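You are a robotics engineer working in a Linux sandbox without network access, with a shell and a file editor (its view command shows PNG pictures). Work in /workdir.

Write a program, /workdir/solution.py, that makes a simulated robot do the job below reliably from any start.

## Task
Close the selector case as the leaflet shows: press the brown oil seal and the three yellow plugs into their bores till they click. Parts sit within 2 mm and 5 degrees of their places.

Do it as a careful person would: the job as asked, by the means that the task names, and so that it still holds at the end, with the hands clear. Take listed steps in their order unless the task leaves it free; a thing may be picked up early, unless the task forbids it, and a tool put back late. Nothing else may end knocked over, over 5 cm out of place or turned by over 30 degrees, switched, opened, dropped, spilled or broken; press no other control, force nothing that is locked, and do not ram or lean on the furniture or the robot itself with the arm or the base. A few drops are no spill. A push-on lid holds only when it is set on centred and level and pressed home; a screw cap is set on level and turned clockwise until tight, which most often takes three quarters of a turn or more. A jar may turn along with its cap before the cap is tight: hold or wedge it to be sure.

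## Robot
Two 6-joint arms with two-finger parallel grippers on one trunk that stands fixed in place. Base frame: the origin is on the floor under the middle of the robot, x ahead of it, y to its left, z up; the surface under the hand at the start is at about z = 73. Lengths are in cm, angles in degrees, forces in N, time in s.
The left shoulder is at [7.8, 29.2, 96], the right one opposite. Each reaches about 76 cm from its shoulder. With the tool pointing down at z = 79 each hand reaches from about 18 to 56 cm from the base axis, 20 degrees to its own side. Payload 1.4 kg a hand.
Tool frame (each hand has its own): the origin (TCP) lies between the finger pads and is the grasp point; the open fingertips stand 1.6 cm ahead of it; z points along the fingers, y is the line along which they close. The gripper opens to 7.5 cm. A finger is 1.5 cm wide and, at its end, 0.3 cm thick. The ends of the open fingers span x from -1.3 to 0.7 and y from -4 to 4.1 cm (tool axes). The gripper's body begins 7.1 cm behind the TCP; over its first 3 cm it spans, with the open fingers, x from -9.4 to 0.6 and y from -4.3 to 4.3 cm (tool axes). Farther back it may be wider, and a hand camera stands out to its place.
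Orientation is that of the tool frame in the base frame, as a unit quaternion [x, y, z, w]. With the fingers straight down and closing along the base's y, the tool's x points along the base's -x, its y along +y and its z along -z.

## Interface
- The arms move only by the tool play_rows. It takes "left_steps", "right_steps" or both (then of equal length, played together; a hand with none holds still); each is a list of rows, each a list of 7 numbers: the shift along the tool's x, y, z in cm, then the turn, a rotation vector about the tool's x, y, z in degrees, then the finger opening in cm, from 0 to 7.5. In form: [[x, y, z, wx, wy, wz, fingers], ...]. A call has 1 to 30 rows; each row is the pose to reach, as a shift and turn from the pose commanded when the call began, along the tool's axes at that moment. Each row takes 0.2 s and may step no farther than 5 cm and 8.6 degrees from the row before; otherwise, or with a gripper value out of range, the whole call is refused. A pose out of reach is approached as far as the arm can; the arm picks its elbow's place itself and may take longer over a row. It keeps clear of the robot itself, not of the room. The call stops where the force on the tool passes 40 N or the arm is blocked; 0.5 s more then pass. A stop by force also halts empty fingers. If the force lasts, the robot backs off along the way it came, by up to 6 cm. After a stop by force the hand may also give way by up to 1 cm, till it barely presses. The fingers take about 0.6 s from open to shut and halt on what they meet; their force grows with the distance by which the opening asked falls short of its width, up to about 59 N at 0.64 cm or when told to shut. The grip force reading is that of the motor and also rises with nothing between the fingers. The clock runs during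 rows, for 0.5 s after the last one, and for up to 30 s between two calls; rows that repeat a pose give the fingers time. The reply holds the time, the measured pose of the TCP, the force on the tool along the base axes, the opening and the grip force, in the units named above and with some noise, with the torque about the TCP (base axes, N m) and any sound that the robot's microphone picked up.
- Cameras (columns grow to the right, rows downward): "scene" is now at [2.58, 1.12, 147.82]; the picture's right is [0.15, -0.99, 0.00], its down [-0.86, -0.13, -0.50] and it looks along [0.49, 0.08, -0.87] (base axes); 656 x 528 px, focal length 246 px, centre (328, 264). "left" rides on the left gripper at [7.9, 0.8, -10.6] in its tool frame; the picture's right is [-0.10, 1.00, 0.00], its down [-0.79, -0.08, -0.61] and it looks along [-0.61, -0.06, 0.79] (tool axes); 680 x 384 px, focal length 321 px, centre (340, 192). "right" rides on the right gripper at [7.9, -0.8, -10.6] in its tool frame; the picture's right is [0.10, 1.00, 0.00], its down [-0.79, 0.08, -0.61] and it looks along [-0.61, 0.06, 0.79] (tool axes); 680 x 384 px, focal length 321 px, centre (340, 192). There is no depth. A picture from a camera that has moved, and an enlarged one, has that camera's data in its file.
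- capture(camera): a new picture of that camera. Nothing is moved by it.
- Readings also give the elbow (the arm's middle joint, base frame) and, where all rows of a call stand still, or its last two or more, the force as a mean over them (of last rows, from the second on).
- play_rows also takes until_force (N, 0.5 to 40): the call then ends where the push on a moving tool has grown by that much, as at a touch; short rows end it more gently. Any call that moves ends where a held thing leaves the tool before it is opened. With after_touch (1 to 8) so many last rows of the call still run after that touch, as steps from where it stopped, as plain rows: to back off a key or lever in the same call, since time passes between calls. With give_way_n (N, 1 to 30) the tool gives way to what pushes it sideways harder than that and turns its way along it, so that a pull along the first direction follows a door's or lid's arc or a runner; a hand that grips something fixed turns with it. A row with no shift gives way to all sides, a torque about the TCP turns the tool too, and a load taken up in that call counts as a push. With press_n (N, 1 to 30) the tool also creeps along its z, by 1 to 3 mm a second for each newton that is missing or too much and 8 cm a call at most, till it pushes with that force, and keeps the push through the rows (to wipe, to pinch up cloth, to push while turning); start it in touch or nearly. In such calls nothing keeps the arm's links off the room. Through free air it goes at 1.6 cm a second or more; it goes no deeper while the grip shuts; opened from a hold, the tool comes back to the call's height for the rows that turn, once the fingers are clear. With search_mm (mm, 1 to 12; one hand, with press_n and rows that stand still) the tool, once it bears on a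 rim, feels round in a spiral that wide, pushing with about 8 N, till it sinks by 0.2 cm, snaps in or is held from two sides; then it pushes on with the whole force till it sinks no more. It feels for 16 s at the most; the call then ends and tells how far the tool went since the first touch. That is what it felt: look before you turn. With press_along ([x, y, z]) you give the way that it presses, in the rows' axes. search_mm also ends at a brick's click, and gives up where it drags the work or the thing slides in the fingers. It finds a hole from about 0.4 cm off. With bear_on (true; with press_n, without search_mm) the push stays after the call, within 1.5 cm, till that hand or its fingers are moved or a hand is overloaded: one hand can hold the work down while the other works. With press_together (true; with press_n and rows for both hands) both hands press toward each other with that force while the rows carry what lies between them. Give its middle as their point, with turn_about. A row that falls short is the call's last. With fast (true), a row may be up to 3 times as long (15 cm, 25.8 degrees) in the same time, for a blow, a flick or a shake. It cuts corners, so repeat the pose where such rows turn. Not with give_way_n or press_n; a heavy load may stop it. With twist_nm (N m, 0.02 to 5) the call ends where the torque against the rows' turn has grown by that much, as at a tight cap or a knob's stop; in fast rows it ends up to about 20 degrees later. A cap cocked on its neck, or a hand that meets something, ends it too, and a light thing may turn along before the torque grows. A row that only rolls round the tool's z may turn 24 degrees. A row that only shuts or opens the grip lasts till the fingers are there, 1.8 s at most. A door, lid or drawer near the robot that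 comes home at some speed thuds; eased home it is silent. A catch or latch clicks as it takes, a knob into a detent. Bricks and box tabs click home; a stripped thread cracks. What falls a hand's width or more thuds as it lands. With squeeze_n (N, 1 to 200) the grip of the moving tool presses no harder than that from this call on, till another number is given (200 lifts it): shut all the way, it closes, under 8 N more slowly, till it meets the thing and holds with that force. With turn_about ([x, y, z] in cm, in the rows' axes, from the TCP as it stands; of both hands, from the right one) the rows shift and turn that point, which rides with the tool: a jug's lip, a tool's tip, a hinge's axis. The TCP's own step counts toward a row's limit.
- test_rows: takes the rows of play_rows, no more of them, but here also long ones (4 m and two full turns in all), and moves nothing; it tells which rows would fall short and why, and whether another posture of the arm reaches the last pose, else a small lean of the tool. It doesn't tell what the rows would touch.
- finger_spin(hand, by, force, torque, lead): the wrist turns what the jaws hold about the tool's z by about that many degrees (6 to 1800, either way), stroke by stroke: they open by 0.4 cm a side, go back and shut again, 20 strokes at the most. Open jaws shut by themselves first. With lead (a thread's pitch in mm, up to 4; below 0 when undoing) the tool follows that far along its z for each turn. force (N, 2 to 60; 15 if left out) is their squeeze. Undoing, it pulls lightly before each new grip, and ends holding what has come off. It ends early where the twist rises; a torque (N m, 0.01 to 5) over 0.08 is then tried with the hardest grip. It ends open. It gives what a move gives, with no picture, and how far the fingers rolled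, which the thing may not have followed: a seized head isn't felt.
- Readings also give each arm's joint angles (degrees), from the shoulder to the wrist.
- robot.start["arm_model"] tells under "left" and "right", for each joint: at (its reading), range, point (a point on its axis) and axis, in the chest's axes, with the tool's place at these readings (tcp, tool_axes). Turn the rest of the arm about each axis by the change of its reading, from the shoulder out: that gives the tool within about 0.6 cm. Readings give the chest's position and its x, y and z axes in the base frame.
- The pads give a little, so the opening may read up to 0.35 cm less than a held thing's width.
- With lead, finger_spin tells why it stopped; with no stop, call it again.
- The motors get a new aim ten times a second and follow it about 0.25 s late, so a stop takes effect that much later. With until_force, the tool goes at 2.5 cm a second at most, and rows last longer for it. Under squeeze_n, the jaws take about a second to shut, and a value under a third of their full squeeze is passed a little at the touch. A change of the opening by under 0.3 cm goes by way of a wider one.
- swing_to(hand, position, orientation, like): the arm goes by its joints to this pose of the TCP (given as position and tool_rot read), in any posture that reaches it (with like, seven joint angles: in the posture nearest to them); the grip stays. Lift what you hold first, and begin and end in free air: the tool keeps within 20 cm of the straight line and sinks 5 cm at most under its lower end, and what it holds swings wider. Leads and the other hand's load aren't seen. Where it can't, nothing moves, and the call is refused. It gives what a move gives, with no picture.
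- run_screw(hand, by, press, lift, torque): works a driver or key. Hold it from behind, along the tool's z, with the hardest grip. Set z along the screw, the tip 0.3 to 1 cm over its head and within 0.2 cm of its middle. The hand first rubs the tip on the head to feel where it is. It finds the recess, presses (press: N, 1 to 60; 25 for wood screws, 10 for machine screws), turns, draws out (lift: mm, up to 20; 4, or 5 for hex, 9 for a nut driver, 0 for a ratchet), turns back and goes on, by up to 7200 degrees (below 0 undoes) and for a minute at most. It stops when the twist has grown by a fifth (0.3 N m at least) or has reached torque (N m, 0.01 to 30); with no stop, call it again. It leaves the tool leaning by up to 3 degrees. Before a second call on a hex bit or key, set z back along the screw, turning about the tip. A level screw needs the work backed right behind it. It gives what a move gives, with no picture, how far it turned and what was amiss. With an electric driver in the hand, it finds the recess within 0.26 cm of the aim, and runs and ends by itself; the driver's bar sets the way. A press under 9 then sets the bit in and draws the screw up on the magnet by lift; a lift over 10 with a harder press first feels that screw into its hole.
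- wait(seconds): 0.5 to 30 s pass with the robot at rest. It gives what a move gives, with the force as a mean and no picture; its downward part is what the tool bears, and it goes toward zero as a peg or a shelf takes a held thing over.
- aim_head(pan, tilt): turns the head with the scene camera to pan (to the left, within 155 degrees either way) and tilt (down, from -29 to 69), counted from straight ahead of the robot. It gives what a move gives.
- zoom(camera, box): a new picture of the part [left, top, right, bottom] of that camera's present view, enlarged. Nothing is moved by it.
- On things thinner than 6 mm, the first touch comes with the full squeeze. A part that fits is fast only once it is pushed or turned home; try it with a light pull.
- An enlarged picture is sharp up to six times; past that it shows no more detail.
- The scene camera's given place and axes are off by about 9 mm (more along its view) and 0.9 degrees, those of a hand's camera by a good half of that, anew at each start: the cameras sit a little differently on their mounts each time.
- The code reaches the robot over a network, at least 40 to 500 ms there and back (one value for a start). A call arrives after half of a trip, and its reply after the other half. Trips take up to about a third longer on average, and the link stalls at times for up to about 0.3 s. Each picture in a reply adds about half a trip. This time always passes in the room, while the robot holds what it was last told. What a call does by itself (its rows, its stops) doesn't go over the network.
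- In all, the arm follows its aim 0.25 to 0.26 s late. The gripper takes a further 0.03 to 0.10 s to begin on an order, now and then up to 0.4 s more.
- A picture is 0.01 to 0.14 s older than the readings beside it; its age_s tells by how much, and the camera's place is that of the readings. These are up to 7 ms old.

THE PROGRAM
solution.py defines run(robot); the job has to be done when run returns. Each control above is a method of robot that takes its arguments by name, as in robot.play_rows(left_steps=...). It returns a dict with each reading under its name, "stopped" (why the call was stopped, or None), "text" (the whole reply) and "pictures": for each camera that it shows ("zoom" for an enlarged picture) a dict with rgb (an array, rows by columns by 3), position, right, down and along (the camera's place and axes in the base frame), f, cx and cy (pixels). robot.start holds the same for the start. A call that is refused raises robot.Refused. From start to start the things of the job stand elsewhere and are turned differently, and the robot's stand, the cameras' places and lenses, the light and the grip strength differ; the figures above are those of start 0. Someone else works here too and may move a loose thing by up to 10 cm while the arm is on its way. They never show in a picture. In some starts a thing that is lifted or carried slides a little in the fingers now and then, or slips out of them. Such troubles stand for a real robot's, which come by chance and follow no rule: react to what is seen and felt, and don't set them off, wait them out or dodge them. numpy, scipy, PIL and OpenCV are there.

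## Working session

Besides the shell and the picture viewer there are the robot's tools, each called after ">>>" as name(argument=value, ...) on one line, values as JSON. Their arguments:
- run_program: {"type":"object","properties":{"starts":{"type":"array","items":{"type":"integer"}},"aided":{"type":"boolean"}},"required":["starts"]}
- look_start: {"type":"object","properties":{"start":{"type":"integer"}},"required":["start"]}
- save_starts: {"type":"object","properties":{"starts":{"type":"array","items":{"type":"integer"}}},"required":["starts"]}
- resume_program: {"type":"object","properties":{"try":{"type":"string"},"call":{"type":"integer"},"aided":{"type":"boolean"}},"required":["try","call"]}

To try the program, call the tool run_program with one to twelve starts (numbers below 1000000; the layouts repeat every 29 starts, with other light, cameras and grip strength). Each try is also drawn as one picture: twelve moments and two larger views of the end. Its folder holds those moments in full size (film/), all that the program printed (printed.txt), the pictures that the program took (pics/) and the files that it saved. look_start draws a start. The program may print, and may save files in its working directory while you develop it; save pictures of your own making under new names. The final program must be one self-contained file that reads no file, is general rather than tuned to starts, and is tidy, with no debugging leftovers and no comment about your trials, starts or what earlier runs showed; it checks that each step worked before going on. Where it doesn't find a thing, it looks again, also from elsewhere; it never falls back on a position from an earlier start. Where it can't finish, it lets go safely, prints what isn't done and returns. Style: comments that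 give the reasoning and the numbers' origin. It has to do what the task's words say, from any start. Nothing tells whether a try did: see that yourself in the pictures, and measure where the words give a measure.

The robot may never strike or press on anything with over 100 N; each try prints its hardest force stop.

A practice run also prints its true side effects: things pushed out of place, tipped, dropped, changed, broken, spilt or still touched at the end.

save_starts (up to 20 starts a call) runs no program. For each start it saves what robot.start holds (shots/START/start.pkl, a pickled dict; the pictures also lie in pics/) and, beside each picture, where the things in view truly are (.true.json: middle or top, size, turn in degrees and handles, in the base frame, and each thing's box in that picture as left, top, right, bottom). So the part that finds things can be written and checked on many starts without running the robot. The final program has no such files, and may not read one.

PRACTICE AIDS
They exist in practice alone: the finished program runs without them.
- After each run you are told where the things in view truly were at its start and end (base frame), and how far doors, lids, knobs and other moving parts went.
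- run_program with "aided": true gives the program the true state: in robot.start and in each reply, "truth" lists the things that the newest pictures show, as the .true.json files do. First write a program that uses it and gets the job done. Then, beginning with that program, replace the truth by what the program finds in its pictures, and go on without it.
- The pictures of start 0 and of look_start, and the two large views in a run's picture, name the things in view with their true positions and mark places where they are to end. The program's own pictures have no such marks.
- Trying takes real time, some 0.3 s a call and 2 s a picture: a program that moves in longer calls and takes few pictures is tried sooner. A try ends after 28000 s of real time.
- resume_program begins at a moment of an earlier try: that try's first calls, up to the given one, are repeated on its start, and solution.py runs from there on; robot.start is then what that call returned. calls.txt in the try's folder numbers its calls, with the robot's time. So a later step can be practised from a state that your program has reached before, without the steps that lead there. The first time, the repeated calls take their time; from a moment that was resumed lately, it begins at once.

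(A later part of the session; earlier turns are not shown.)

```bash
cd /workdir; cat src/g_job.py
```

```text
Grasp = namedtuple("Grasp", "cost arm W heading lean direct")
STEPS = [(SEAL, "seal"), (WIDE, "wide"), (NARROW, "far"), (NARROW, "near")]


class Job:
    def __init__(self, robot):
        self.link = Link(robot)
        self.arms = [Arm(self.link, side) for side in ("left", "right")]
        self.heading = robot.start["head pan, tilt"][0]
        self.lens = View.of(robot.start["pictures"]["scene"])
        self.head_mount = np.eye(4)
        self.loose = []  # (part, pose of its top)
        self.fitted = {}  # the part in each bore

    # ---- Looking with the head

    def park(self, arm):
        if not arm.parked:
            heading = self.heading if arm.base[1] * self.heading < 0 else self.heading / 3
            arm.swing(pose(tool_axes(heading, 35), np.r_[arm.base[:2], 110] + 23 * rot([0, 0, heading])[:, 0]))
            arm.parked = True

    def scene(self, middle, f):
        view = self.link.zoom("scene", self.lens.size, middle, f / self.lens.f)
        view.T = view.T @ self.head_mount
        return view

    def overview(self, turn=0):
        if abs(self.link.now["head pan, tilt"][0] - self.heading - turn) + abs(self.link.now["head pan, tilt"][1] - 57) > 1:
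            self.link.call("aim_head", pan=self.heading + turn, tilt=57)
        return self.scene(self.lens.size / 2, 560)

    def find_work(self):
        for turn in (0, -30, 30, -60, 60):
            view = self.overview(turn)
            fit = find_case(view, self.heading + turn)
            if fit.share > 0.6:
                break
        else:
            raise Trouble("the selector case was not found")
        self.heading += turn
        self.case = levelled(view.T @ fit.T, view.T[:3, 3], TABLE_Z + CASE_HEIGHT)
        self.head_mount = inv(view.T) @ self.case @ inv(fit.T)
        view.T = view.T @ self.head_mount
        fit = find_leaflet(view, self.case)
        note("leaflet %.2f" % fit.share, (inv(self.case) @ fit.T)[:3, 3], "case", self.case[:3, 3], rotvec(self.case[:3, :3])) #DBG
        self.room = Room(self.case, levelled(fit.T, view.T[:3, 3], TABLE_Z) if fit.share > 0.3 else None)

    def bore(self, name):
        return apply(self.case, [*BORES[name][:2], 0])

    def seat(self, part, bore):
        return upright(self.bore(bore) + (part.height - part.depth) * UP)

    def seated(self):
        return [(part, self.seat(part, bore)) for bore, part in self.fitted.items()]

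    def parts_in(self, view, closer):
        """The loose parts in a view; `closer` takes an enlarged picture of a point (camera frame)."""
        found, eye, seated = [], view.T[:3, 3], [part_solid(*thing) for thing in self.seated()]
        for layer, spot in coloured_spots(painted_over(view, seated), self.case):
            if self.room.leaflet is not None and apply(inv(self.room.leaflet), spot)[1] > 0:
                continue  # a drawing of a part
            near = painted_over(closer(apply(inv(view.T), spot)), seated)
            T = inv(near.T) @ upright(spot)
            for part in [part for part in (SEAL, WIDE, NARROW) if part.layer == layer]:
                fit = fit_part(near, part, T, 2.4 * near.f / T[2, 3], 1)
                seen = (near.T @ fit.T)[:3, 3]
                top = self.room.standing(eye, seen, part)
                n = keep("scene", near, (fit.T, part_outline(part, fit.T))) #DBG
                known = any(np.linalg.norm(top - W[:3, 3]) < 2 for _, W in found + self.seated())
                # The two sizes of plug are told apart by the distance at which each would fit.
                if fit.share > 0.5 and np.linalg.norm(seen - top) < 0.06 * T[2, 3] and not known:
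                    found.append((part, upright(top)))
                    note("scene", n, part.name, "%.2f %.2f" % fit[1:], seen, "in case", apply(inv(self.case), top)) #DBG
        return found

    def find_loose(self, part):
        for turn in (0, -25, 25):
            self.loose = self.parts_in(self.overview(turn), lambda at: self.scene(self.lens.project(at), 6 * self.lens.f))
            if any(kind is part for kind, _ in self.loose):
                return
        raise Trouble(f"no loose {part.name} was found")

    # ---- Looking with a hand

    def see_case(self, arm, held=()):
        """Correct the arm's pose by the case. A big correction is believed only when a second look bears it out."""
        for _ in range(4):
            view = arm.look()
            T = inv(view.T) @ self.case
            fit = search(view, variants(T, (0.94, 1, 1.06)), CASE, 30, (1, 2))
            if fit.share < 0.5:
                wider = search(view, variants(T, (0.8, 0.9, 1, 1.11, 1.24), (-6, 0, 6)), CASE, 100, (3, 5))
                fit = max(fit, wider, key=lambda fit: fit.share)
            solids = [part_solid(part, fit.T @ inv(self.case) @ W) for part, W in self.seated()]
            solids += [part_solid(part, inv(arm.mount) @ T) for part, T in held]
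            solids += finger_solids(arm.reading("width"), inv(arm.mount))
            fit = refine(view, fit.T, only(CASE, ~covered(view, fit.T, CASE, solids)), (1, 2), (3, 2, 2))
            n = keep("case", view, (fit.T, CASE)) #DBG
            if fit.share > 0.5:
                before = arm.T
                arm.correct(self.case @ inv(fit.T) @ inv(arm.mount))
                note("  case", n, "%.2f %.2f" % fit[1:], "shift", arm.shift, "twist", rotvec(arm.twist), "elbow %.0f" % arm.q[2]) #DBG
                change = inv(before) @ arm.T
                if np.linalg.norm(change[:3, 3]) < 0.8 and np.linalg.norm(rotvec(change[:3, :3])) < 1.5:
                    return
            else: note("WARN case", n, "%.2f" % fit.share) #DBG
            self.link.call("wait", seconds=1.5)
        raise Trouble(f"the {arm.side} camera does not show the case")

    def see_part(self, arm, part, W, doubt, tilt=3):
        """The pose of a part that should be within `doubt` cm of W."""
        in_bore = any(np.linalg.norm((W[:3, 3] - self.bore(bore))[:2]) < 0.3 for bore in BORES)
        sunk = np.clip(self.case[2, 3] + part.height - W[2, 3], 0, part.depth) * in_bore
        for doubt in (doubt, 1.6 * doubt):
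            camera = inv(arm.T @ arm.mount)
            T = camera @ W
            view = arm.look(T[:3, 3], part.radius + 0.6 + doubt)
            neighbours = [part_solid(kind, camera @ other) for kind, other in self.seated()
                          if np.linalg.norm((other - W)[:2, 3]) > 1]
            fit = fit_part(view, part, T, doubt * view.f / T[2, 3], tilt, sunk, neighbours)
            n = keep("part", view, (fit.T, part_outline(part, fit.T, sunk))) #DBG
            note("  part", n, "%.2f %.2f" % fit[1:], (view.T @ fit.T)[:3, 3], np.degrees((view.T @ fit.T)[:2, 2]), "in tool", (arm.mount @ fit.T)[:3, 3], np.degrees((arm.mount @ fit.T)[:3, 2])) #DBG
            if fit.share > 0.45 and abs((view.T @ fit.T - W)[2, 3]) < 1 + doubt / 4:
                return view.T @ fit.T
            note("WARN part", n, "%.2f" % fit.share) #DBG
        raise Trouble(f"the {arm.side} camera does not show the {part.name} where it should be")

    def see_held(self, arm, part):
        """Things slide in the fingers, so the part's pose in the tool is measured anew each time."""
        if not arm.holds(part):
            raise Trouble(f"the {part.name} is not between the fingers")
        arm.held = inv(arm.T) @ self.see_part(arm, part, arm.T @ arm.held, 0.8, 8)

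    def offset(self, W, part, bore):
        """The part's foot against its bore's mouth: how far aside, how deep, and its tilt."""
        off = apply(W, [0, 0, -part.height]) - self.bore(bore)
        note("  offset", off, "tilt %.1f" % angle_between(W[:3, 2], UP), "clicks", self.link.clicks, "F", self.link.now["left_ft_force"], self.link.now["right_ft_force"]) #DBG
        return np.hypot(*off[:2]), -off[2], angle_between(W[:3, 2], UP)

    def see_held_at(self, arm, part, bore):
        self.see_case(arm, held=[(part, arm.held)])
        self.see_held(arm, part)
        return self.offset(arm.T @ arm.held, part, bore)

    def look_down_on(self, arm, point, up, back):
        heading = arm.bearing(point)
        arm.swing(arm.drawn_in(pose(tool_axes(heading, 22), point + rot([0, 0, heading]) @ [-back, 0, up])))
        self.see_case(arm)

    def calibrate(self, arm):
        if not arm.calibrated:
            arm.find_own_fingers()
            self.look_down_on(arm, self.case[:3, 3], 12, 8)
            arm.calibrated = True

    # ---- Planning

    def heading_for(self, arm, part, held, top, others):
        """The cost and heading with which the arm best sets down what it holds with its top at `top`."""
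        others = [(kind, W) for kind, W in others if np.linalg.norm((W[:3, 3] - top)[:2]) > 1]
        on_case, best = top[2] > self.case[2, 3], (math.inf, None)
        for turn in (0, -15, 15, -30, 30, -45, 45):
            T = holding(held, top, arm.bearing(top) + turn)
            gap = self.room.clearance(T, 2 * part.radius + 0.6, others, self.room.boxes[int(on_case):])
            if gap > (0.1 if on_case else 1.5) and abs(turn) / 30 < best[0]:
                cost = abs(turn) / 30 + max(arm.strain(shifted(T, dz * UP)) for dz in (-1.3, 2.7))
                best = min(best, (cost, arm.bearing(top) + turn), key=lambda option: option[0])
        return best

    def plan(self, part, W, bore, arms):
        """The best grasp for the part at W, or None."""
        top = W[:3, 3]
        others = [thing for thing in self.loose + self.seated() if np.linalg.norm(thing[1][:3, 3] - top) > 2]
        options = []
        for arm in arms:
            distance = np.linalg.norm((top - arm.base)[:2])
            for lean in range(-30, 55, 5) if distance < 72 else ():
                onward = math.inf
                if 5 <= lean <= 40:
                    held = inv(grasp_pose(part, top, 0, lean)) @ upright(top)
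                    onward = self.heading_for(arm, part, held, self.seat(part, bore)[:3, 3], others)[0]
                for heading in arm.bearing(top) + np.arange(-120, 121, 10):
                    T = grasp_pose(part, top, heading, lean)
                    gap = min(self.room.clearance(shifted(T, dz * UP), 2 * part.radius + 2, others) for dz in (0, 3))
                    failed = sum(old.arm is arm and abs(old.heading - heading) < 15 for old in self.tried)
                    cost = (abs(lean - 25) / 10 + abs(heading - arm.bearing(top)) / 30 + distance / 100
                            + min(onward, 5) + 3 * max(0, 2.2 - gap) + failed)
                    if gap > 0.3:
                        options.append(Grasp(cost, arm, W, heading, lean, onward < 5))
        best = None
        for grasp in sorted(options, key=lambda grasp: grasp.cost):
            if best and grasp.cost > best.cost:
                break
            T = grasp_pose(part, top, grasp.heading, grasp.lean)
            cost = grasp.cost + grasp.arm.strain(shifted(T, 1.5 * UP))
            if cost < (best.cost if best else math.inf) and grasp.arm.strain(T) < math.inf:
                best = grasp._replace(cost=cost)
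        if best: note("plan", best.arm.side, "%.0f" % best.heading, best[4:], "cost %.1f" % best.cost) #DBG
        return best

    # ---- Handling

    def approach(self, part, bore):
        """Find the part, bring a hand's camera over it, and choose the grasp by what that shows."""
        self.find_loose(part)
        grasps = [self.plan(part, W, bore, self.arms) for kind, W in self.loose if kind is part]
        grasp = min(filter(None, grasps), key=lambda grasp: grasp.cost, default=None)
        if grasp:
            arm = self.arm = grasp.arm
            self.calibrate(arm)
            arm.grip(2 * part.radius + 2)
            goal = grasp_pose(part, grasp.W[:3, 3], grasp.heading, grasp.lean)
            arm.swing(arm.drawn_in(shifted(goal, 6 * unit((goal @ arm.mount - grasp.W)[:3, 3]) + 9 * UP)))
            self.loose = [thing for thing in self.loose if thing[1] is not grasp.W]
            try:
                grasp = self.plan(part, self.see_part(arm, part, grasp.W, 3), bore, [arm])
            finally:
                self.tried += [grasp] if grasp else []
        if not grasp:
            raise Trouble(f"no grasp reaches the {part.name}")
        return grasp

    def pick(self, part, grasp):
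        arm, W = grasp.arm, grasp.W
        goal = grasp_pose(part, W[:3, 3], grasp.heading, grasp.lean)
        arm.move(arm.drawn_in(shifted(goal, 8 * UP)), arm.drawn_in(shifted(goal, 3 * UP)))
        arm.settle_at(shifted(goal, 1.5 * UP))
        for tries in range(7):
            W = self.see_part(arm, part, W, 1.5)
            goal = grasp_pose(part, W[:3, 3], grasp.heading, grasp.lean)
            miss = rot([0, 0, -grasp.heading]) @ (arm.T[:3, 3] - goal[:3, 3])
            note("  grasp err", miss) #DBG
            if np.all(np.abs(miss) < np.array([0.2, 0.3, 0.12]) * (1 if tries < 4 else 1.6)):
                break
            arm.settle_at(goal)
        else:
            raise Trouble(f"the fingers did not come to rest around the {part.name}")
        arm.grip(0)
        note("  width", arm.reading("width"), arm.reading("finger_force")) #DBG
        arm.held = inv(arm.T) @ W
        self.see_held(arm, part)
        rise = self.case[2, 3] + 5.5 + part.height - W[2, 3]
        arm.move(*(arm.drawn_in(shifted(goal, dz * UP)) for dz in (3, rise / 2 + 1.5, rise)))
        self.see_held(arm, part)

    def release(self, arm, part):
        """The sprung arm is unloaded first, or it would jump as the fingers open."""
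        arm.press(2, 1.6)
        arm.grip(2 * part.radius + 0.8)
        arm.rise_to(arm.T[2, 3] + 3)

    def put_down(self, arm, part):
        """On a free spot of the table in front of the case, where either hand can take it at ease."""
        spots = [apply(self.case, [x, y, part.height - CASE_HEIGHT]) for x in range(-24, 25, 4) for y in (-14, -18)]
        for top in sorted(spots, key=lambda top: abs(np.linalg.norm((top - arm.base)[:2]) - 42) + abs(top[1]) / 3):
            cost, heading = self.heading_for(arm, part, arm.held, top, self.loose)
            if cost < 2 and all(np.linalg.norm(W[:3, 3] - top) > 8 for _, W in self.loose):
                break
        else:
            raise Trouble("no free spot is in reach")
        arm.swing(arm.drawn_in(holding(arm.held, top + 13 * UP, heading)))
        arm.move(holding(arm.held, top + 3 * UP, heading))
        arm.settle_at(holding(arm.held, top + UP, heading))
        self.release(arm, part)

    def insert(self, arm, part, bore):
        _, heading = self.heading_for(arm, part, arm.held, self.seat(part, bore)[:3, 3], self.seated())
        if heading is None:
            raise Trouble(f"the {part.name} can't be brought to its bore as it is held")

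        def over(gap):
            return holding(arm.held, self.bore(bore) + (part.height + gap) * UP, heading)

        for attempt in range(4):
            arm.swing(arm.drawn_in(over(5)))
            self.see_held(arm, part)
            arm.settle_at(over(1.5))
            self.see_held_at(arm, part, bore)
            self.link.clicks = 0
            for tries in range(8):
                arm.settle_at(over(0.4))
                aside, depth, tilt = self.see_held_at(arm, part, bore)
                if aside < 0.08 + 0.01 * tries and tilt < 1.5 + 0.2 * tries and depth > -0.7:
                    break
            note(" press 7") #DBG
            arm.press(7, **({"search_mm": 3} if attempt else {}))
            if not self.link.clicks and self.see_held_at(arm, part, bore)[0] < 0.2:
                note(" press 16") #DBG
                arm.press(16 if attempt < 2 else 24)
            truth(self) #DBG
            if self.link.clicks or self.see_held_at(arm, part, bore)[1] > 0.17:
                self.fitted[bore] = part
                return self.release(arm, part)
            arm.press(2, 1.6)
            arm.rise_to(arm.T[2, 3] + 3)
        raise Trouble(f"the {part.name} did not go into its bore")

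    def is_home(self, arm, part, bore):
        self.look_down_on(arm, self.bore(bore), 5, 3)
        aside, depth, tilt = self.offset(self.see_part(arm, part, self.seat(part, bore), 0.8), part, bore)
        truth(self) #DBG
        return self.link.clicks > 0 and depth > part.depth - 0.25 and tilt < 5

    def press_rim(self, arm, part, bore, force):
        """Push on two opposite spots of the rim with the fingertips."""
        top, options = self.seat(part, bore)[:3, 3], []
        for lean in range(10, 45, 5):
            held = inv(grasp_pose(part, top, 0, lean, 0)) @ upright(top)
            cost, heading = self.heading_for(arm, part, held, top, self.seated())
            options.append((cost + abs(lean - 22) / 10, heading, held))
        _, heading, held = min(options, key=lambda option: option[0])
        if heading is None:
            raise Trouble(f"the {part.name} is out of reach")
        arm.grip(part.radius + part.rim[0] - 0.35)
        arm.move(arm.drawn_in(holding(held, top + 4 * UP, heading)))
        for tries in range(8):
            arm.settle_at(holding(held, top + UP, heading))
            self.see_case(arm)
            miss = rot([0, 0, -heading]) @ ((arm.T @ held)[:3, 3] - top)
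            note("  rim err", miss) #DBG
            if abs(miss[0]) < 0.2 and abs(miss[1]) < 0.08 + 0.01 * tries:
                break
        note(" rim press", force) #DBG
        arm.press(force)
        keep("rim", arm.look((inv(arm.T @ arm.mount) @ upright(top))[:3, 3], 3)); note("F", arm.reading("ft_force")) #DBG
        arm.press(2, 1.6)
        arm.rise_to(arm.T[2, 3] + 2.5)

    def fit(self, part, bore):
        if bore not in self.fitted:
            grasp = self.approach(part, bore)
            self.pick(part, grasp)
            if not grasp.direct:
                return False
            self.insert(self.arm, part, bore)
        for force in (16, 22, 28):
            if self.is_home(self.arm, part, bore):
                return True
            self.press_rim(self.arm, part, bore, force)
        raise Trouble(f"the {part.name} did not click")

    def clear_away(self, part):
        for arm in self.arms:
            if not arm.parked:
                if arm.holds(part):
                    arm.rise_to(self.case[2, 3] + 6.5)
                    self.put_down(arm, part)
                arm.rise_to(self.case[2, 3] + 6.5)
                self.park(arm)


def run(robot):
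    job = Job(robot)
    for arm in job.arms:
        job.park(arm)
    job.find_work()
    for part, bore in STEPS:
        note("==", part.name, bore, "t=%.0f" % job.link.now["time"]) #DBG
        job.tried = []
        for _ in range(4):
            try:
                done = job.fit(part, bore)
            except Trouble as trouble:
                print("TROUBLE", trouble)
                truth(job, 0) #DBG
                done = False
            job.clear_away(part)
            if done:
                break
        else:
            print("NOT DONE", part.name, bore)
    note("END", list(job.fitted), "t=%.0f" % job.link.now["time"]) #DBG
```

```bash
cd /workdir; cat src/e_arm.py src/f_plan.py
```

```text
class Trouble(Exception):
    """A step did not work; the message tells what was seen or felt."""


class Link:
    """The robot, its newest readings, and each camera's colour cast."""

    def __init__(self, robot):
        self.robot, self.now, self.clicks = robot, dict(robot.start), 0
        self.gain = {name: View.of(picture).gain for name, picture in robot.start["pictures"].items()}

    def call(self, control, **arguments):
        try:
            reply = getattr(self.robot, control)(**arguments)
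        except self.robot.Refused as refusal:
            raise Trouble(f"{control} was refused: {refusal}") from None
        self.now.update(reply)
        heard = [line for line in reply["text"].splitlines() if line.startswith("heard")]
        self.clicks += any("snap" in line or "click" in line for line in heard)
        return reply

    def capture(self, camera):
        return View.of(self.call("capture", camera=camera)["pictures"][camera], self.gain[camera])

    def zoom(self, camera, size, middle, times):
        half = size / np.clip(times, 1, 6) / 2
        middle = np.clip(middle, half, size - half)
        box = [int(round(x)) for x in (*(middle - half), *(middle + half))]
        return View.of(self.call("zoom", camera=camera, box=box)["pictures"]["zoom"], self.gain[camera])


class Kinematics:
    JOINTS = [0, 1, 3, 4, 5, 6]  # the model lists a seventh joint, which can't move

    def __init__(self, start, side):
        model = start["arm_model"][side]
        chest = pose(nearest_rotation(np.array(start["chest axes"]).T), start["chest position"])
        self.at = np.array(model["at"])[self.JOINTS]
        self.limits = np.array(model["range"])[self.JOINTS]
        self.points = apply(chest, np.array(model["point"])[self.JOINTS])
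        self.axes = unit(np.array(model["axis"])[self.JOINTS] @ chest[:3, :3].T)
        self.tool = chest @ pose(nearest_rotation(np.array(model["tool_axes"]).T), model["tcp"])

    def forward(self, q):
        """The tool's pose, and its shift and turn (cm, degrees) for a degree of each joint."""
        T, points, axes = np.eye(4), [], []
        for axis, point, angle in zip(self.axes, self.points, q - self.at):
            points.append(apply(T, point))
            axes.append(T[:3, :3] @ axis)
            R = rot(axis * angle)
            T = T @ pose(R, point - R @ point)
        T = T @ self.tool
        return T, np.c_[np.radians(np.cross(axes, T[:3, 3] - points)), axes].T

    def solve(self, goal, q):
        """The joint angles near q that reach the goal, or None."""
        weight = np.repeat([1, 1 / 3], 3)  # three degrees count as a centimetre
        for _ in range(40):
            T, J = self.forward(q)
            miss = weight * np.r_[goal[:3, 3] - T[:3, 3], rotvec(goal[:3, :3] @ T[:3, :3].T)]
            if np.linalg.norm(miss) < 0.003:
                return q
            J = weight[:, None] * J
            step = J.T @ np.linalg.solve(J @ J.T + 1e-4 * np.eye(6), miss)
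            q = np.clip(q + step * min(1, 20 / np.abs(step).max()), *self.limits.T)
        return None


class Arm:
    """One arm. Poses are true ones, in the frame of the survey, unless they are called read."""

    def __init__(self, link, side):
        self.link, self.side = link, side
        self.kin = Kinematics(link.robot.start, side)
        self.base = self.kin.points[0]
        self.opening, self.parked, self.calibrated = 7.5, False, False
        self.shift, self.twist = np.zeros(3), np.eye(3)  # true against read: place, and turn in the tool
        self.command = self.read
        # Friction leaves each joint this far behind its aim, moving up and moving down (degrees).
        self.lag = {1: np.array([0.45, 1.65, 0.75, 1.2, 1.0, 0.9]), -1: -np.array([0.45, 2.2, 1.0, 1.3, 1.0, 0.9])}
        self.lens = View.of(link.robot.start["pictures"][side])
        self.mount = inv(self.read) @ self.lens.T

    def reading(self, name):
        return np.array(self.link.now[f"{self.side}_{name}"])

    @property
    def read(self):
        """The pose by the motors; joint angles and position together make up for their rounding."""
        return self.kin.forward(self.q)[0]

    @property
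    def q(self):
        q = self.reading("joint angles")[Kinematics.JOINTS]
        T, J = self.kin.forward(q)
        return q + J[:3].T @ np.linalg.solve(J[:3] @ J[:3].T + 1e-3 * np.eye(3), self.reading("position") - T[:3, 3])

    @property
    def T(self):
        read = self.read
        return pose(read[:3, :3] @ self.twist, read[:3, 3] + self.shift)

    def as_read(self, T):
        return pose(T[:3, :3] @ self.twist.T, T[:3, 3] - self.shift)

    def correct(self, T):
        """The hand was seen to stand at T."""
        read = self.read
        self.shift, self.twist = T[:3, 3] - read[:3, 3], read[:3, :3].T @ T[:3, :3]

    def bearing(self, point):
        return math.degrees(math.atan2(point[1] - self.base[1], point[0] - self.base[0]))

    def joints_for(self, T):
        return self.kin.solve(self.as_read(T), np.array([self.bearing(T[:3, 3]), 45.0, 70, 35, 90, 0]))

    def strain(self, T):
        """0 where T is reached at ease, rising as the elbow straightens, infinite out of reach.

        The elbow is straight at 14 degrees; near there the arm sways and its force reading blows up."""
        q = self.joints_for(T)
        if q is None or q[2] < 30 or np.any(np.abs(q - self.kin.limits.T) < 4):
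            return math.inf
        return max(0, 58 - q[2]) / 8

    def drawn_in(self, T):
        """T, brought as little nearer to the shoulder as reaching it takes."""
        inward = unit((self.base - T[:3, 3]) * [1, 1, 0])
        for cm in range(25):
            if self.strain(shifted(T, cm * inward)) < 3:
                return shifted(T, cm * inward)
        raise Trouble("a pose is out of reach")

    def play(self, commands, **options):
        """Command these read poses one after the other, with rows put between where a step is too long."""
        rows, last = [], self.command
        for T in commands:
            D = inv(last) @ T
            move, turn = D[:3, 3], rotvec(D[:3, :3])
            n = max(1, math.ceil(np.linalg.norm(move) / 3), math.ceil(np.linalg.norm(turn) / 6))
            rows += [last @ pose(rot(turn * k / n), move * k / n) for k in range(1, n + 1)]
            last = T
        for k in range(0, len(rows), 30):
            steps = [inv(self.command) @ T for T in rows[k:k + 30]]
            steps = [[*map(float, D[:3, 3]), *map(float, rotvec(D[:3, :3])), self.opening] for D in steps]
            reply = self.link.call("play_rows", **{f"{self.side}_steps": steps}, **options)
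            self.command = self.read if reply["stopped"] else rows[k:k + 30][-1]
            self.check(reply)

    def swing(self, T):
        """Go to T by the joints. Being absolute, this also makes the command known again after a press or stop."""
        read, q = self.as_read(T), self.joints_for(T)
        if q is None:
            raise Trouble("a pose is out of reach")
        reply = self.link.call("swing_to", hand=self.side, position=read[:3, 3].tolist(), like=np.insert(q, 2, 0).tolist(),
                               orientation=Rotation.from_matrix(read[:3, :3]).as_quat().tolist())
        self.command, self.parked = self.read if reply["stopped"] else read, False
        self.check(reply)
        self.link.call("wait", seconds=0.7)

    def check(self, reply):
        if reply["stopped"]:
            raise Trouble(f"the {self.side} arm was stopped: {reply['stopped']}")

    def move(self, *poses):
        """Along straight lines; friction leaves it up to 2 cm short."""
        commands = [self.as_read(T) for T in poses]
        self.play(commands + commands[-1:])

    def rise_to(self, z):
        """Straight up. After a push the command lies below the tool, and friction takes up 2 cm more."""
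        for _ in range(3):
            if self.T[2, 3] < z - 0.5:
                self.play([shifted(self.command, (z + 1.5 - self.T[2, 3]) * UP)] * 2)

    def press(self, force, seconds=2.4, **options):
        down = (self.command[:3, :3].T @ self.read[:3, :3] @ self.T[:3, :3].T @ -UP).tolist()
        self.play([self.command] * int(seconds * 5), press_n=force, press_along=down, **options)

    def grip(self, opening, **options):
        self.opening = float(opening)
        self.play([self.command] * 4, **options)

    def holds(self, part):
        """Shut pads give by about 0.17 cm."""
        return self.opening == 0 and abs(self.reading("width") - 2 * part.radius + 0.17) < 0.3

    def settle_at(self, T):
        """Come down on T with a run-up of every joint."""
        target = self.joints_for(T)
        if target is None:
            raise Trouble("a pose is out of reach")
        J = self.kin.forward(target)[1]
        sinking = np.linalg.solve(J.T @ J + 1e-4 * np.eye(6), -J[2])
        way = np.where(sinking < -0.1, -1, 1)
        lag, backing = (np.where(w > 0, self.lag[1], self.lag[-1]) for w in (way, -way))
        run = way * np.maximum(np.abs(1.2 * sinking), [0.8, 1, 1, 1.2, 1.2, 1.2])
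        aims = [target - run + backing] * 3 + [target + lag - run * k / 6 for k in (6, 5, 4, 3, 2, 1, 0, 0, 0)]
        self.play([self.kin.forward(aim)[0] for aim in aims])
        behind = target + lag - self.q
        for w in (1, -1):
            self.lag[w] += np.where(way == w, 0.4 * (behind - lag), 0)

    def look(self, at=None, half=None):
        """A picture of the hand camera; enlarged to `half` cm above and below the point `at` (camera frame)."""
        if self.q[2] < 38:
            self.link.call("wait", seconds=2)
        if at is None:
            view = self.link.capture(self.side)
        else:
            view = self.link.zoom(self.side, self.lens.size, self.lens.project(at), self.lens.size[1] / 2 / self.lens.f * at[2] / half)
        view.T = self.T @ self.mount
        return view

    def find_own_fingers(self):
        fit = search(self.look(), variants(inv(self.mount), (0.92, 0.96, 1, 1.04, 1.08)), finger_outline(7.5), 45, (1, 0.7))
        if fit.share < 0.5:
            raise Trouble(f"the {self.side} camera does not show its fingers")
        self.mount = inv(fit.T)


def hand_spheres(opening):
    """The hand as spheres (x, y, z, radius; tool frame): eight for the fingers, then body and camera."""
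    finger = [(0.1, 0.1, 1.2, 0.5), (-0.5, 0.2, 0, 1.1), (-1.1, 0.5, -2, 1.7), (-1.8, 1.0, -4.5, 2.4)]
    spheres = [(x, side * (opening / 2 + y), z, r) for x, y, z, r in finger for side in (-1, 1)]
    spheres += [(x, y, -9, 2.4) for x in (-7.4, -4.4, -1.4) for y in (-3, 0, 3)]
    spheres += [(-4.4, 0, -13, 3.5), (-4.4, 0, -17, 3.5), (4, 0, -11.5, 1.5), (8.5, 0, -11.4, 2.8)]
    return np.array(spheres + [(7.9 * k, 0, -10.6 * k, 0.3) for k in (0.3, 0.5, 0.7)])  # the line of sight


class Room:
    """What the hand must keep clear of, as boxes (frame, low corner, high corner)."""

    def __init__(self, case, leaflet):
        self.case, self.leaflet = case, leaflet
        table = -CASE_HEIGHT
        self.boxes = [(case, (-9.1, -4.9, table), (9.1, 4.7, 0)),
                      (case, (-12.6, -7.9, table), (11.5, 7.7, table + 1)),  # its plate
                      (case, (-99, -99, table), (-43, 99, 15)),  # the next job's fixture
                      (case, (43, -99, table), (99, 99, 99)),  # the wall
                      (np.eye(4), (-8, -41, 86), (15, 41, 100))]  # the robot's own shelf and shoulders
        if leaflet is not None:
            self.boxes.append((leaflet @ pose(rot([-LEAFLET_LEAN, 0, 0]), [0, 0, 0]), (-21, 0, 0), (21, 10, 31)))

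    def standing(self, eye, seen, part):
        """Where the top of a part that was seen at `seen` is: on the case, on its plate or on the table."""
        places = [at_height(eye, seen, TABLE_Z + part.height)]
        for frame, low, high in self.boxes[:2]:
            top = at_height(eye, seen, frame[2, 3] + high[2] + part.height)
            local = apply(inv(frame), top)[:2]
            if np.all((low[:2] < local) & (local < high[:2])):
                places = [top] + places * (high[2] == 0)  # a look over the case may end behind it
        return min(places, key=lambda top: np.linalg.norm(top - seen))

    def clearance(self, T, opening, things=(), boxes=None):
        """The least gap between the hand at T and the room; `things` are parts, as (part, pose)."""
        spheres = hand_spheres(opening)
        points, radii = apply(T, spheres[:, :3]), spheres[:, 3]
        gaps = [(points[:, 2] - radii)[8:-3] - TABLE_Z]  # the fingers are meant to come near the table
        for frame, low, high in self.boxes if boxes is None else boxes:
            local = apply(inv(frame), points)
            out = np.maximum(np.array(low) - local, local - high)
            gaps.append(np.linalg.norm(np.maximum(out, 0), axis=1) + np.minimum(out.max(1), 0) - radii)
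        for part, W in things:
            local = points - W[:3, 3]
            out = np.c_[np.hypot(local[:, 0], local[:, 1]) - part.radius, local[:, 2]]
            gaps.append(np.linalg.norm(np.maximum(out, 0), axis=1) - radii)
        return np.concatenate(gaps).min()


def grasp_pose(part, top, heading, lean, depth=None):
    """The hand's pose that holds the upright part whose top's middle is at `top`."""
    R = tool_axes(heading, lean)
    # The pads' lowest corner is their front one when leaning forward, else their back one.
    corner = np.array([np.interp(lean, (-10, 15), (-0.3, 0.45)), 0, 1.6])
    depth = part.grip if depth is None else depth
    return pose(R, top - (depth - 0.2 * abs(math.sin(math.radians(lean)))) * UP - R @ corner)


def holding(held, top, heading):
    """The hand's pose that has the part it holds (pose `held` in the tool) upright with its top at `top`."""
    R = tool_axes(heading, math.degrees(math.atan2(-held[0, 2], -held[2, 2])))
    R = turn_between(R @ held[:3, 2], UP) @ R
    return pose(R, top - R @ held[:3, 3])
```

```bash
cd /workdir; cat src/a_geo.py src/b_vis.py src/c_models.py src/d_find.py
```

```text
import math
from collections import namedtuple

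import cv2
import numpy as np
from scipy.ndimage import map_coordinates, maximum_filter
from scipy.spatial.transform import Rotation

UP = np.array([0.0, 0.0, 1.0])


def unit(v):
    v = np.asarray(v, float)
    return v / np.linalg.norm(v, axis=-1, keepdims=True)


def rot(degrees):
    return cv2.Rodrigues(np.radians(np.asarray(degrees, float)))[0]


def rotvec(R):
    return np.degrees(Rotation.from_matrix(R).as_rotvec())


def turn_between(a, b):
    """The shortest rotation that takes direction a to direction b."""
    axis = np.cross(a, b)
    size = np.linalg.norm(axis)
    return rot(axis / max(size, 1e-9) * math.degrees(math.atan2(size, a @ b)))


def angle_between(a, b):
    return math.degrees(math.atan2(np.linalg.norm(np.cross(a, b)), a @ b))


def nearest_rotation(M):
    u, _, vt = np.linalg.svd(np.asarray(M, float))
    return u @ vt


def pose(R, p):
    T = np.eye(4)
    T[:3, :3], T[:3, 3] = R, p
    return T


def inv(T):
    return pose(T[:3, :3].T, -T[:3, :3].T @ T[:3, 3])


def apply(T, points):
    return np.asarray(points, float) @ T[:3, :3].T + T[:3, 3]


def shifted(T, by):
    return pose(T[:3, :3], T[:3, 3] + by)


def upright(point):
    return pose(np.eye(3), point)


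def at_height(eye, point, z):
    """Where the line of sight from `eye` through `point` has the height z."""
    return eye + (point - eye) * (z - eye[2]) / (point[2] - eye[2])


def levelled(T, eye, z):
    """A thing seen at T, put level and at the height z, which is known better than the camera's place."""
    return pose(turn_between(T[:3, 2], UP) @ T[:3, :3], at_height(eye, T[:3, 3], z))


def tool_axes(heading, lean):
    """The fingers lean from straight down toward `heading`, and close level."""
    return rot([0, 0, heading]) @ rot([0, -lean, 0]) @ np.diag([-1.0, 1.0, -1.0])


class View:
    """One picture and its camera; `gain` is that camera's colour cast."""

    def __init__(self, rgb, f, centre, T, gain):
        self.rgb, self.f, self.centre, self.T, self.gain = rgb, f, np.asarray(centre, float), T, gain
        self.size = np.array(rgb.shape[1::-1])
        self.layers = {}

    @classmethod
    def of(cls, picture, gain=None):
        rgb = np.asarray(picture["rgb"], np.float32)
        if gain is None:  # table and walls are grey, so the median colour is the cast
            some = rgb[::4, ::4].reshape(-1, 3) + 1
            gain = np.median(some / some.mean(1, keepdims=True), 0)
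        axes = nearest_rotation(np.array([picture[k] for k in ("right", "down", "along")]).T)
        # The given centre counts from the picture's corner, arrays from the first pixel's middle.
        centre = picture["cx"] - 0.5, picture["cy"] - 0.5
        return cls(rgb, float(picture["f"]), centre, pose(axes, picture["position"]), gain)

    def layer(self, name):
        if name not in self.layers:
            weights = np.float32(LAYERS[name] / self.gain)
            self.layers[name] = cv2.GaussianBlur(self.rgb @ weights, (0, 0), 0.8)
        return self.layers[name]

    def project(self, points):
        return self.centre + self.f * points[..., :2] / np.maximum(points[..., 2:], 0.1)

    def rays(self, pixels):
        xy = (np.asarray(pixels, float) - self.centre) / self.f
        return np.concatenate([xy, np.ones_like(xy[..., :1])], -1)

    def inside(self, pixels, border=2):
        return np.all((pixels >= border) & (pixels < self.size - 1 - border), -1)

    def squared_to(self, plane, half, px_per_cm):
        """The picture as taken from the same spot straight down on the frame `plane`."""
        T = pose(plane[:3, :3] @ np.diag([1.0, -1.0, -1.0]), self.T[:3, 3])
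        middle = apply(inv(T), plane[:3, 3])
        n = int(2 * half * px_per_cm)
        f, centre = px_per_cm * middle[2], n / 2 - px_per_cm * middle[:2]
        flat = View(np.empty((n, n, 3)), f, centre, T, self.gain)
        rays = flat.rays(np.dstack(np.meshgrid(np.arange(n), np.arange(n))))
        source = np.float32(self.project(100 * rays @ T[:3, :3].T @ self.T[:3, :3]))
        flat.rgb = cv2.remap(self.rgb, source, None, cv2.INTER_LINEAR)
        return flat


LAYERS = {"grey": np.array([1, 1, 1]) / 3, "yellow": np.array([0.5, 0.5, -1]), "brown": np.array([2, -1, -1])}

# Points on a thing's edges, the edge's direction there, and the layer that shows the edge.
# Seen along the direction, that layer is higher on the left than on the right.
Outline = namedtuple("Outline", "points tangents layer")
Fit = namedtuple("Fit", "T share error")


def arc(x, y, z, r, count, start=0, span=360, layer="grey", way=1):
    """An arc whose inside is the higher side; with way -1, the lower."""
    a = np.radians(start + (np.arange(count) + 0.5) / count * span)
    points = np.c_[x + r * np.cos(a), y + r * np.sin(a), np.zeros(count) + z]
    return Outline(points, way * np.c_[-np.sin(a), np.cos(a), np.zeros(count)], np.full(count, layer, "U6"))


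def stretch(a, b, count, layer="grey"):
    a, b = np.array(a, float), np.array(b, float)
    points = a + ((np.arange(count) + 0.5) / count)[:, None] * (b - a)
    return Outline(points, np.tile(unit(b - a), (count, 1)), np.full(count, layer, "U6"))


def joined(pieces):
    return Outline(*(np.concatenate(column) for column in zip(*pieces)))


def only(outline, keep):
    return Outline(*(column[keep] for column in outline))


def drawn(view, T, outline):
    """Where the outline's points fall in the picture, and the way its layer should rise there."""
    pixels = view.project(apply(T, outline.points))
    step = view.project(apply(T, outline.points + 0.01 * outline.tangents)) - pixels
    return pixels, unit(np.c_[step[:, 1], -step[:, 0]] + 1e-12)


def silhouettes(view, solids):
    """A mask of the convex solids (corner points, camera frame), three pixels wider all round."""
    mask = np.zeros(view.size[::-1], np.uint8)
    for corners in solids:
        hull = cv2.convexHull(np.int32(np.clip(view.project(corners), -9999, 9999)))
        cv2.fillConvexPoly(mask, hull, 1)
        cv2.polylines(mask, [hull], True, 1, 6)
    return mask > 0


def covered(view, T, outline, solids):
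    column, row = np.int32(np.clip(drawn(view, T, outline)[0], 0, view.size - 1)).T
    return silhouettes(view, solids)[row, column]


def painted_over(view, solids):
    """The view with these solids (base frame) in the table's grey."""
    rgb = view.rgb.copy()
    rgb[silhouettes(view, [apply(inv(view.T), corners) for corners in solids])] = np.median(rgb) * view.gain
    return View(rgb, view.f, view.centre, view.T, view.gain)


def find_edges(view, outline, pixels, normals, reach):
    """For each point the best rise within `reach` pixels along its normal: offset and height."""
    s = np.arange(-reach - 1, reach + 1.01, 0.5)
    profile = np.zeros((len(pixels), len(s)))
    for name in set(outline.layer):
        k = outline.layer == name
        for side in (-1.5, 0, 1.5):  # three lines side by side average out the grain
            at = pixels[k] + side * normals[k, ::-1] * [-1, 1]
            at = at[:, None] + s[:, None] * normals[k, None]
            profile[k] += map_coordinates(view.layer(name), [at[..., 1], at[..., 0]], order=1, mode="nearest") / 3
    rise = (profile[:, 3:] + profile[:, 2:-1] - profile[:, 1:-2] - profile[:, :-3]) / 2
    s = (s[2:-3] + s[3:-2]) / 2
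    before, here, after = rise[:, :-2], rise[:, 1:-1], rise[:, 2:]
    peak = (here >= before) & (here >= after) & (here > 0)
    merit = np.sqrt(np.where(peak, here, 0)) * np.exp(-(s / reach) ** 2)
    k = np.arange(len(pixels)), merit.argmax(1)
    curve = np.minimum(before[k] - 2 * here[k] + after[k], -1e-6)
    offset = s[k[1]] + np.clip(0.25 * (before[k] - after[k]) / curve, -0.5, 0.5)
    return offset, np.where(peak[k] & view.inside(pixels), here[k], 0)


def solve_pose(view, T, points, targets, normals, scale, prior, sigma):
    """Robust Gauss-Newton for the pose that puts each point on its edge.

    `sigma` tells how far (cm, degrees) it may plausibly be from the pose `prior`."""
    stiffness = (scale / np.repeat(sigma, 3)) ** 2
    for _ in range(6):
        X = apply(T, points)
        miss = np.sum((view.project(X) - targets) * normals, 1)
        slope = view.f * np.c_[normals, -np.sum(normals * X[:, :2], 1) / X[:, 2]] / X[:, 2:]
        J = np.c_[slope, np.radians(np.cross(X - T[:3, 3], slope))]
        weight = 1 / (1 + (miss / scale) ** 2)
        off = np.r_[T[:3, 3] - prior[:3, 3], rotvec(T[:3, :3] @ prior[:3, :3].T)]
        step = -np.linalg.solve(J.T * weight @ J + np.diag(stiffness), J.T @ (weight * miss) + stiffness * off)
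        T = pose(rot(step[3:]) @ T[:3, :3], T[:3, 3] + step[:3])
    return T, miss


def refine(view, T, outline, sigma, reaches=(8, 5, 3, 2, 2)):
    """Pull the outline onto the picture's edges; `share` is how much of it lies on one."""
    prior = T
    for reach in reaches:
        pixels, normals = drawn(view, T, outline)
        offset, height = find_edges(view, outline, pixels, normals, reach)
        ok = height > 1.5  # grey levels a pixel; the grain stays below that
        if ok.sum() < 20:
            return Fit(T, 0.0, 9.0)
        targets = pixels + offset[:, None] * normals
        T, miss = solve_pose(view, T, outline.points[ok], targets[ok], normals[ok], max(0.4, reach / 5), prior, sigma)
    in_view = max(view.inside(pixels).sum(), 0.6 * len(pixels))
    return Fit(T, np.sum(np.abs(miss) < 0.8) / in_view, np.median(np.abs(miss)))


def search(view, guesses, outline, reach, sigma, keep=3):
    """Slide the outline, drawn at each guessed pose, by up to `reach` pixels; refine the best matches."""
    # Shrunk till the thing is some 70 pixels wide, the match forgives a few percent in shape.
    shrink = max(1.0, np.ptp(drawn(view, guesses[0], outline)[0], axis=0).max() / 70)
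    names = sorted(set(outline.layer))
    fields = []
    for name in names:
        small = cv2.resize(view.layer(name), None, fx=1 / shrink, fy=1 / shrink, interpolation=cv2.INTER_AREA)
        slope = np.dstack([cv2.Sobel(small, cv2.CV_32F, *d, scale=1 / 8) for d in ((1, 0), (0, 1))])
        fields.append(cv2.GaussianBlur(slope / (np.linalg.norm(slope, axis=2, keepdims=True) + 4), (0, 0), 0.7))
    field, r = np.dstack(fields), int(reach / shrink) + 1
    matches = []
    for T in guesses:
        pixels, normals = drawn(view, T, outline)
        near = view.inside(pixels, -reach)
        if near.sum() < 20:
            continue
        cells = np.round((pixels[near] + 0.5) / shrink - 0.5).astype(int)
        low, size = cells.min(0), np.ptp(cells, axis=0) + 1
        stamp = np.zeros((size[1], size[0], field.shape[2]), np.float32)
        column = 2 * np.searchsorted(names, outline.layer[near])
        for k in (0, 1):
            np.add.at(stamp, (cells[:, 1] - low[1], cells[:, 0] - low[0], column + k), normals[near, k])
        window = cv2.warpAffine(field, np.float32([[1, 0, r - low[0]], [0, 1, r - low[1]]]), tuple(size + 2 * r))
        _, score, _, at = cv2.minMaxLoc(cv2.matchTemplate(window, stamp, cv2.TM_CCORR))
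        matches.append((score, T, pixels + (np.array(at) - r) * shrink, normals))
    fits = [Fit(guesses[0], 0.0, 9.0)]
    for _, T, targets, normals in sorted(matches, key=lambda m: -m[0])[:keep]:
        middle = view.project(T[:3, 3]) + np.mean(targets - drawn(view, T, outline)[0], 0)
        T = pose(T[:3, :3], view.rays(middle) * T[2, 3])
        T, _ = solve_pose(view, T, outline.points, targets, normals, 3 * shrink, T, (10, sigma[1]))
        fits.append(refine(view, T, outline, sigma, (round(2 * shrink + 2), round(shrink + 2), 3, 2, 2)))
    return max(fits, key=lambda fit: fit.share)


def variants(T, scales, rolls=(0,)):
    """The pose nearer and farther, and rolled about the line of sight."""
    return [pose(rot(unit(T[:3, 3]) * roll) @ T[:3, :3], T[:3, 3] * scale) for scale in scales for roll in rolls]


TABLE_Z = 73.0
CASE_HEIGHT = 7.5
BORES = {"seal": (-5.093, 0.102, 2.031), "wide": (0.922, -1.899, 1.326),
         "far": (3.53, 2.106, 0.924), "near": (5.335, -2.105, 0.924)}


def case_outline():
    pieces = [arc(x, y, 0, r, int(50 * r), way=-1) for x, y, r in BORES.values()]
    for x, y, start in ((-8.092, 3.722, 30), (8.146, 3.704, -60), (-8.112, -3.495, 140), (8.145, -3.913, -130)):
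        pieces += [arc(x, y, 0, 0.328, 20, way=-1), arc(x, y, 0, 0.893, 25, start, 190)]  # the lugs
    for x0, x1, y0, y1 in ((-1.885, 0.129, 0.498, 3.314), (0.524, 1.833, 0.495, 3.312),
                           (5.227, 6.845, 0.085, 3.305), (-2.293, -1.083, -3.809, -1.698)):
        c = 0.36  # the pockets' round corners are left out
        pieces += [stretch((x1 - c, y0, 0), (x0 + c, y0, 0), 8), stretch((x1, y1 - c, 0), (x1, y0 + c, 0), 16),
                   stretch((x0 + c, y1, 0), (x1 - c, y1, 0), 8), stretch((x0, y0 + c, 0), (x0, y1 - c, 0), 16)]
    pieces += [stretch((-3.3, -4.507, 0), (6.1, -4.507, 0), 50), stretch((6.1, 4.309, 0), (-3.3, 4.309, 0), 50),
               stretch((7.74, -2.5, 0), (7.74, 2.4, 0), 30), arc(-5.072, 0.1, 0, 4.218, 30, 150, 60)]
    return joined(pieces)


CASE = case_outline()

Part = namedtuple("Part", "name layer radius height head chamfer rim depth grip")
SEAL = Part("oil seal", "brown", 2.0, 1.2, 1.08, 0.055, (1.621, 1.852), 0.6, 0.55)
WIDE = Part("wide plug", "yellow", 1.7, 1.7, 1.01, 0.09, (1.477,), 0.7, 0.68)
NARROW = Part("narrow plug", "yellow", 1.25, 1.7, 1.01, 0.08, (1.027,), 0.7, 0.68)


def facing(T):
    """The same round thing (camera frame), with its x turned toward the camera."""
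    y = unit(np.cross(T[:3, 3], T[:3, 2]))
    return pose(np.c_[np.cross(y, T[:3, 2]), y, T[:3, 2]], T[:3, 3])


def part_solid(part, T):
    return apply(T, np.concatenate([arc(0, 0, z, part.radius, 16).points for z in (0, -part.head)]))


def part_outline(part, T, sunk=0):
    """A part's edges as they show at the pose T, which faces the camera; `sunk` cm of it are in a bore."""
    eye, R, head = inv(T)[:3, 3], part.radius, min(part.head, part.height - sunk)
    ring = arc(0, 0, 0, 1, 96, layer=part.layer)
    # The silhouette is, all round, the corner of the profile that stands out the most.
    profile = np.array([(R - part.chamfer, 0), (R, -part.chamfer), (R, -head)])
    r, z = profile[np.argmax((profile[:, 0] - ring.points[:, :1] * eye[0]) / (eye[2] - profile[:, 1]), 1)].T
    pieces = [ring._replace(points=np.c_[ring.points[:, :2] * r[:, None], z])]
    if eye[0] > 2 * R:
        x = R * R / eye[0]
        y = math.sqrt(R * R - x * x)
        top, bottom = -0.2, 0.1 - head
        pieces += [stretch((x, y, bottom), (x, y, top), 14, part.layer), stretch((x, -y, top), (x, -y, bottom), 14, part.layer)]
    pieces.append(arc(0, 0, 0, part.rim[0], 72, way=-1))  # inside the rim or the band it is darker
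    if part.layer == "brown":
        pieces += [arc(0, 0, 0, part.rim[1], 72), arc(0, 0, 0, part.rim[0], 48, layer="brown")]
    return joined(pieces)


PAD = [(0.65, 0, 1.6), (-0.454, 0, 1.6), (-1.726, 0, 0.143), (-3.344, 0, -3.0)]
BACK = [(0.65, 0.314, 1.4), (0.65, 0.779, -1.041), (0.65, 2.065, -4.0)]


def finger_outline(opening):
    """The edges of both dark fingers in the tool frame."""
    one = joined([stretch(PAD[0], PAD[1], 10), stretch(PAD[1], PAD[2], 14), stretch(PAD[2], PAD[3], 24),
                  stretch(BACK[1], BACK[0], 20), stretch(BACK[2], BACK[1], 24),
                  stretch((0.65, 0.22, 1.54), (0.65, 0.04, 1.54), 6)])
    points = one.points + [0, opening / 2, 0]
    return joined([Outline(points * [1, s, 1], -one.tangents * [s, 1, s], one.layer) for s in (1, -1)])


def finger_solids(opening, T):
    return [apply(T, (np.array(PAD + BACK) + [0, opening / 2, 0]) * [1, s, 1]) for s in (1, -1)]


LEAFLET_LEAN = 29


def leaflet_outline():
    """Lower and side edges of the leaflet, which leans back; x along its foot, y behind it."""
    up = rot([-LEAFLET_LEAN, 0, 0]) @ [0, 0, 22]
    left, right = np.array([-21.0, 0, 0]), np.array([21.0, 0, 0])
    return joined([stretch(left + up, left, 40), stretch(left, right, 100), stretch(right, right + up, 40)])


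LEAFLET = leaflet_outline()


def find_case(view, heading):
    """The case anywhere on the table around `heading`, turned any way (camera frame)."""
    middle = rot([0, 0, heading]) @ [52, 0, TABLE_Z + CASE_HEIGHT]
    flat = view.squared_to(pose(np.eye(3), middle), 42, 4)
    guesses = [inv(flat.T) @ pose(rot([0, 0, yaw]), middle) for yaw in range(0, 360, 6)]
    rough = search(flat, guesses, CASE, 140, (1, 1))
    return refine(view, inv(view.T) @ flat.T @ rough.T, CASE, (3, 2), (3, 2, 2))


def find_leaflet(view, case):
    """The middle of the leaflet's lower edge (base frame), looked for behind the case."""
    plane = case @ pose(np.eye(3), [0, 18, -CASE_HEIGHT])
    flat = view.squared_to(plane, 45, 3)
    guesses = [inv(flat.T) @ plane @ pose(rot([0, 0, yaw]), [x, 0, 0]) for yaw in range(-24, 25, 3) for x in (-12, 0, 12)]
    fit = search(flat, guesses, LEAFLET, 50, (2, 1), keep=6)
    return fit._replace(T=flat.T @ fit.T)


def fit_part(view, part, T, reach, tilt=3, sunk=0, neighbours=()):
    """A part within `reach` pixels of the pose T (camera frame), whose axis is known to about `tilt` degrees."""
    def outline(T):  # against a neighbour of its own colour, a part has no silhouette
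        edges = part_outline(part, T, sunk)
        return only(edges, (edges.layer == "grey") | ~covered(view, T, edges, neighbours))

    T = facing(T)
    stayed = refine(view, T, outline(T), (0.5, tilt), (4, 3, 2))
    moved = search(view, variants(T, (0.82, 0.88, 0.94, 1, 1.07, 1.14, 1.22)), part_outline(part, T, sunk), reach, (3, tilt))
    fits = [refine(view, T, outline(T), (1, tilt), (3, 2, 2)) for T in (facing(stayed.T), facing(moved.T))]
    return max(fits, key=lambda fit: fit.share)


def coloured_spots(view, case):
    """Yellow and brown spots of a part's size, as (layer, place on the table)."""
    plane = shifted(case, [0, 0, 1.2 - CASE_HEIGHT])
    flat = view.squared_to(plane, 42, 5)
    grey = flat.layer("grey") + 10
    yellow, brown = flat.layer("yellow") / grey, flat.layer("brown") / grey
    # Bare table stays under 0.1 in `brown`, the seal is at 0.3 and more, the plugs at 0.7.
    mask = cv2.morphologyEx(np.uint8(brown > 0.2), cv2.MORPH_CLOSE, np.ones((3, 3)))
    count, labels, stats, middles = cv2.connectedComponentsWithStats(mask)
    spots = []
    for k in range(1, count):
        if 1 < stats[k, cv2.CC_STAT_AREA] / 25 < 40:
            layer = "yellow" if yellow[labels == k].sum() > 0.55 * brown[labels == k].sum() else "brown"
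            spots.append((layer, apply(flat.T, flat.rays(middles[k]) * (flat.T[2, 3] - plane[2, 3]))))
    return spots
```

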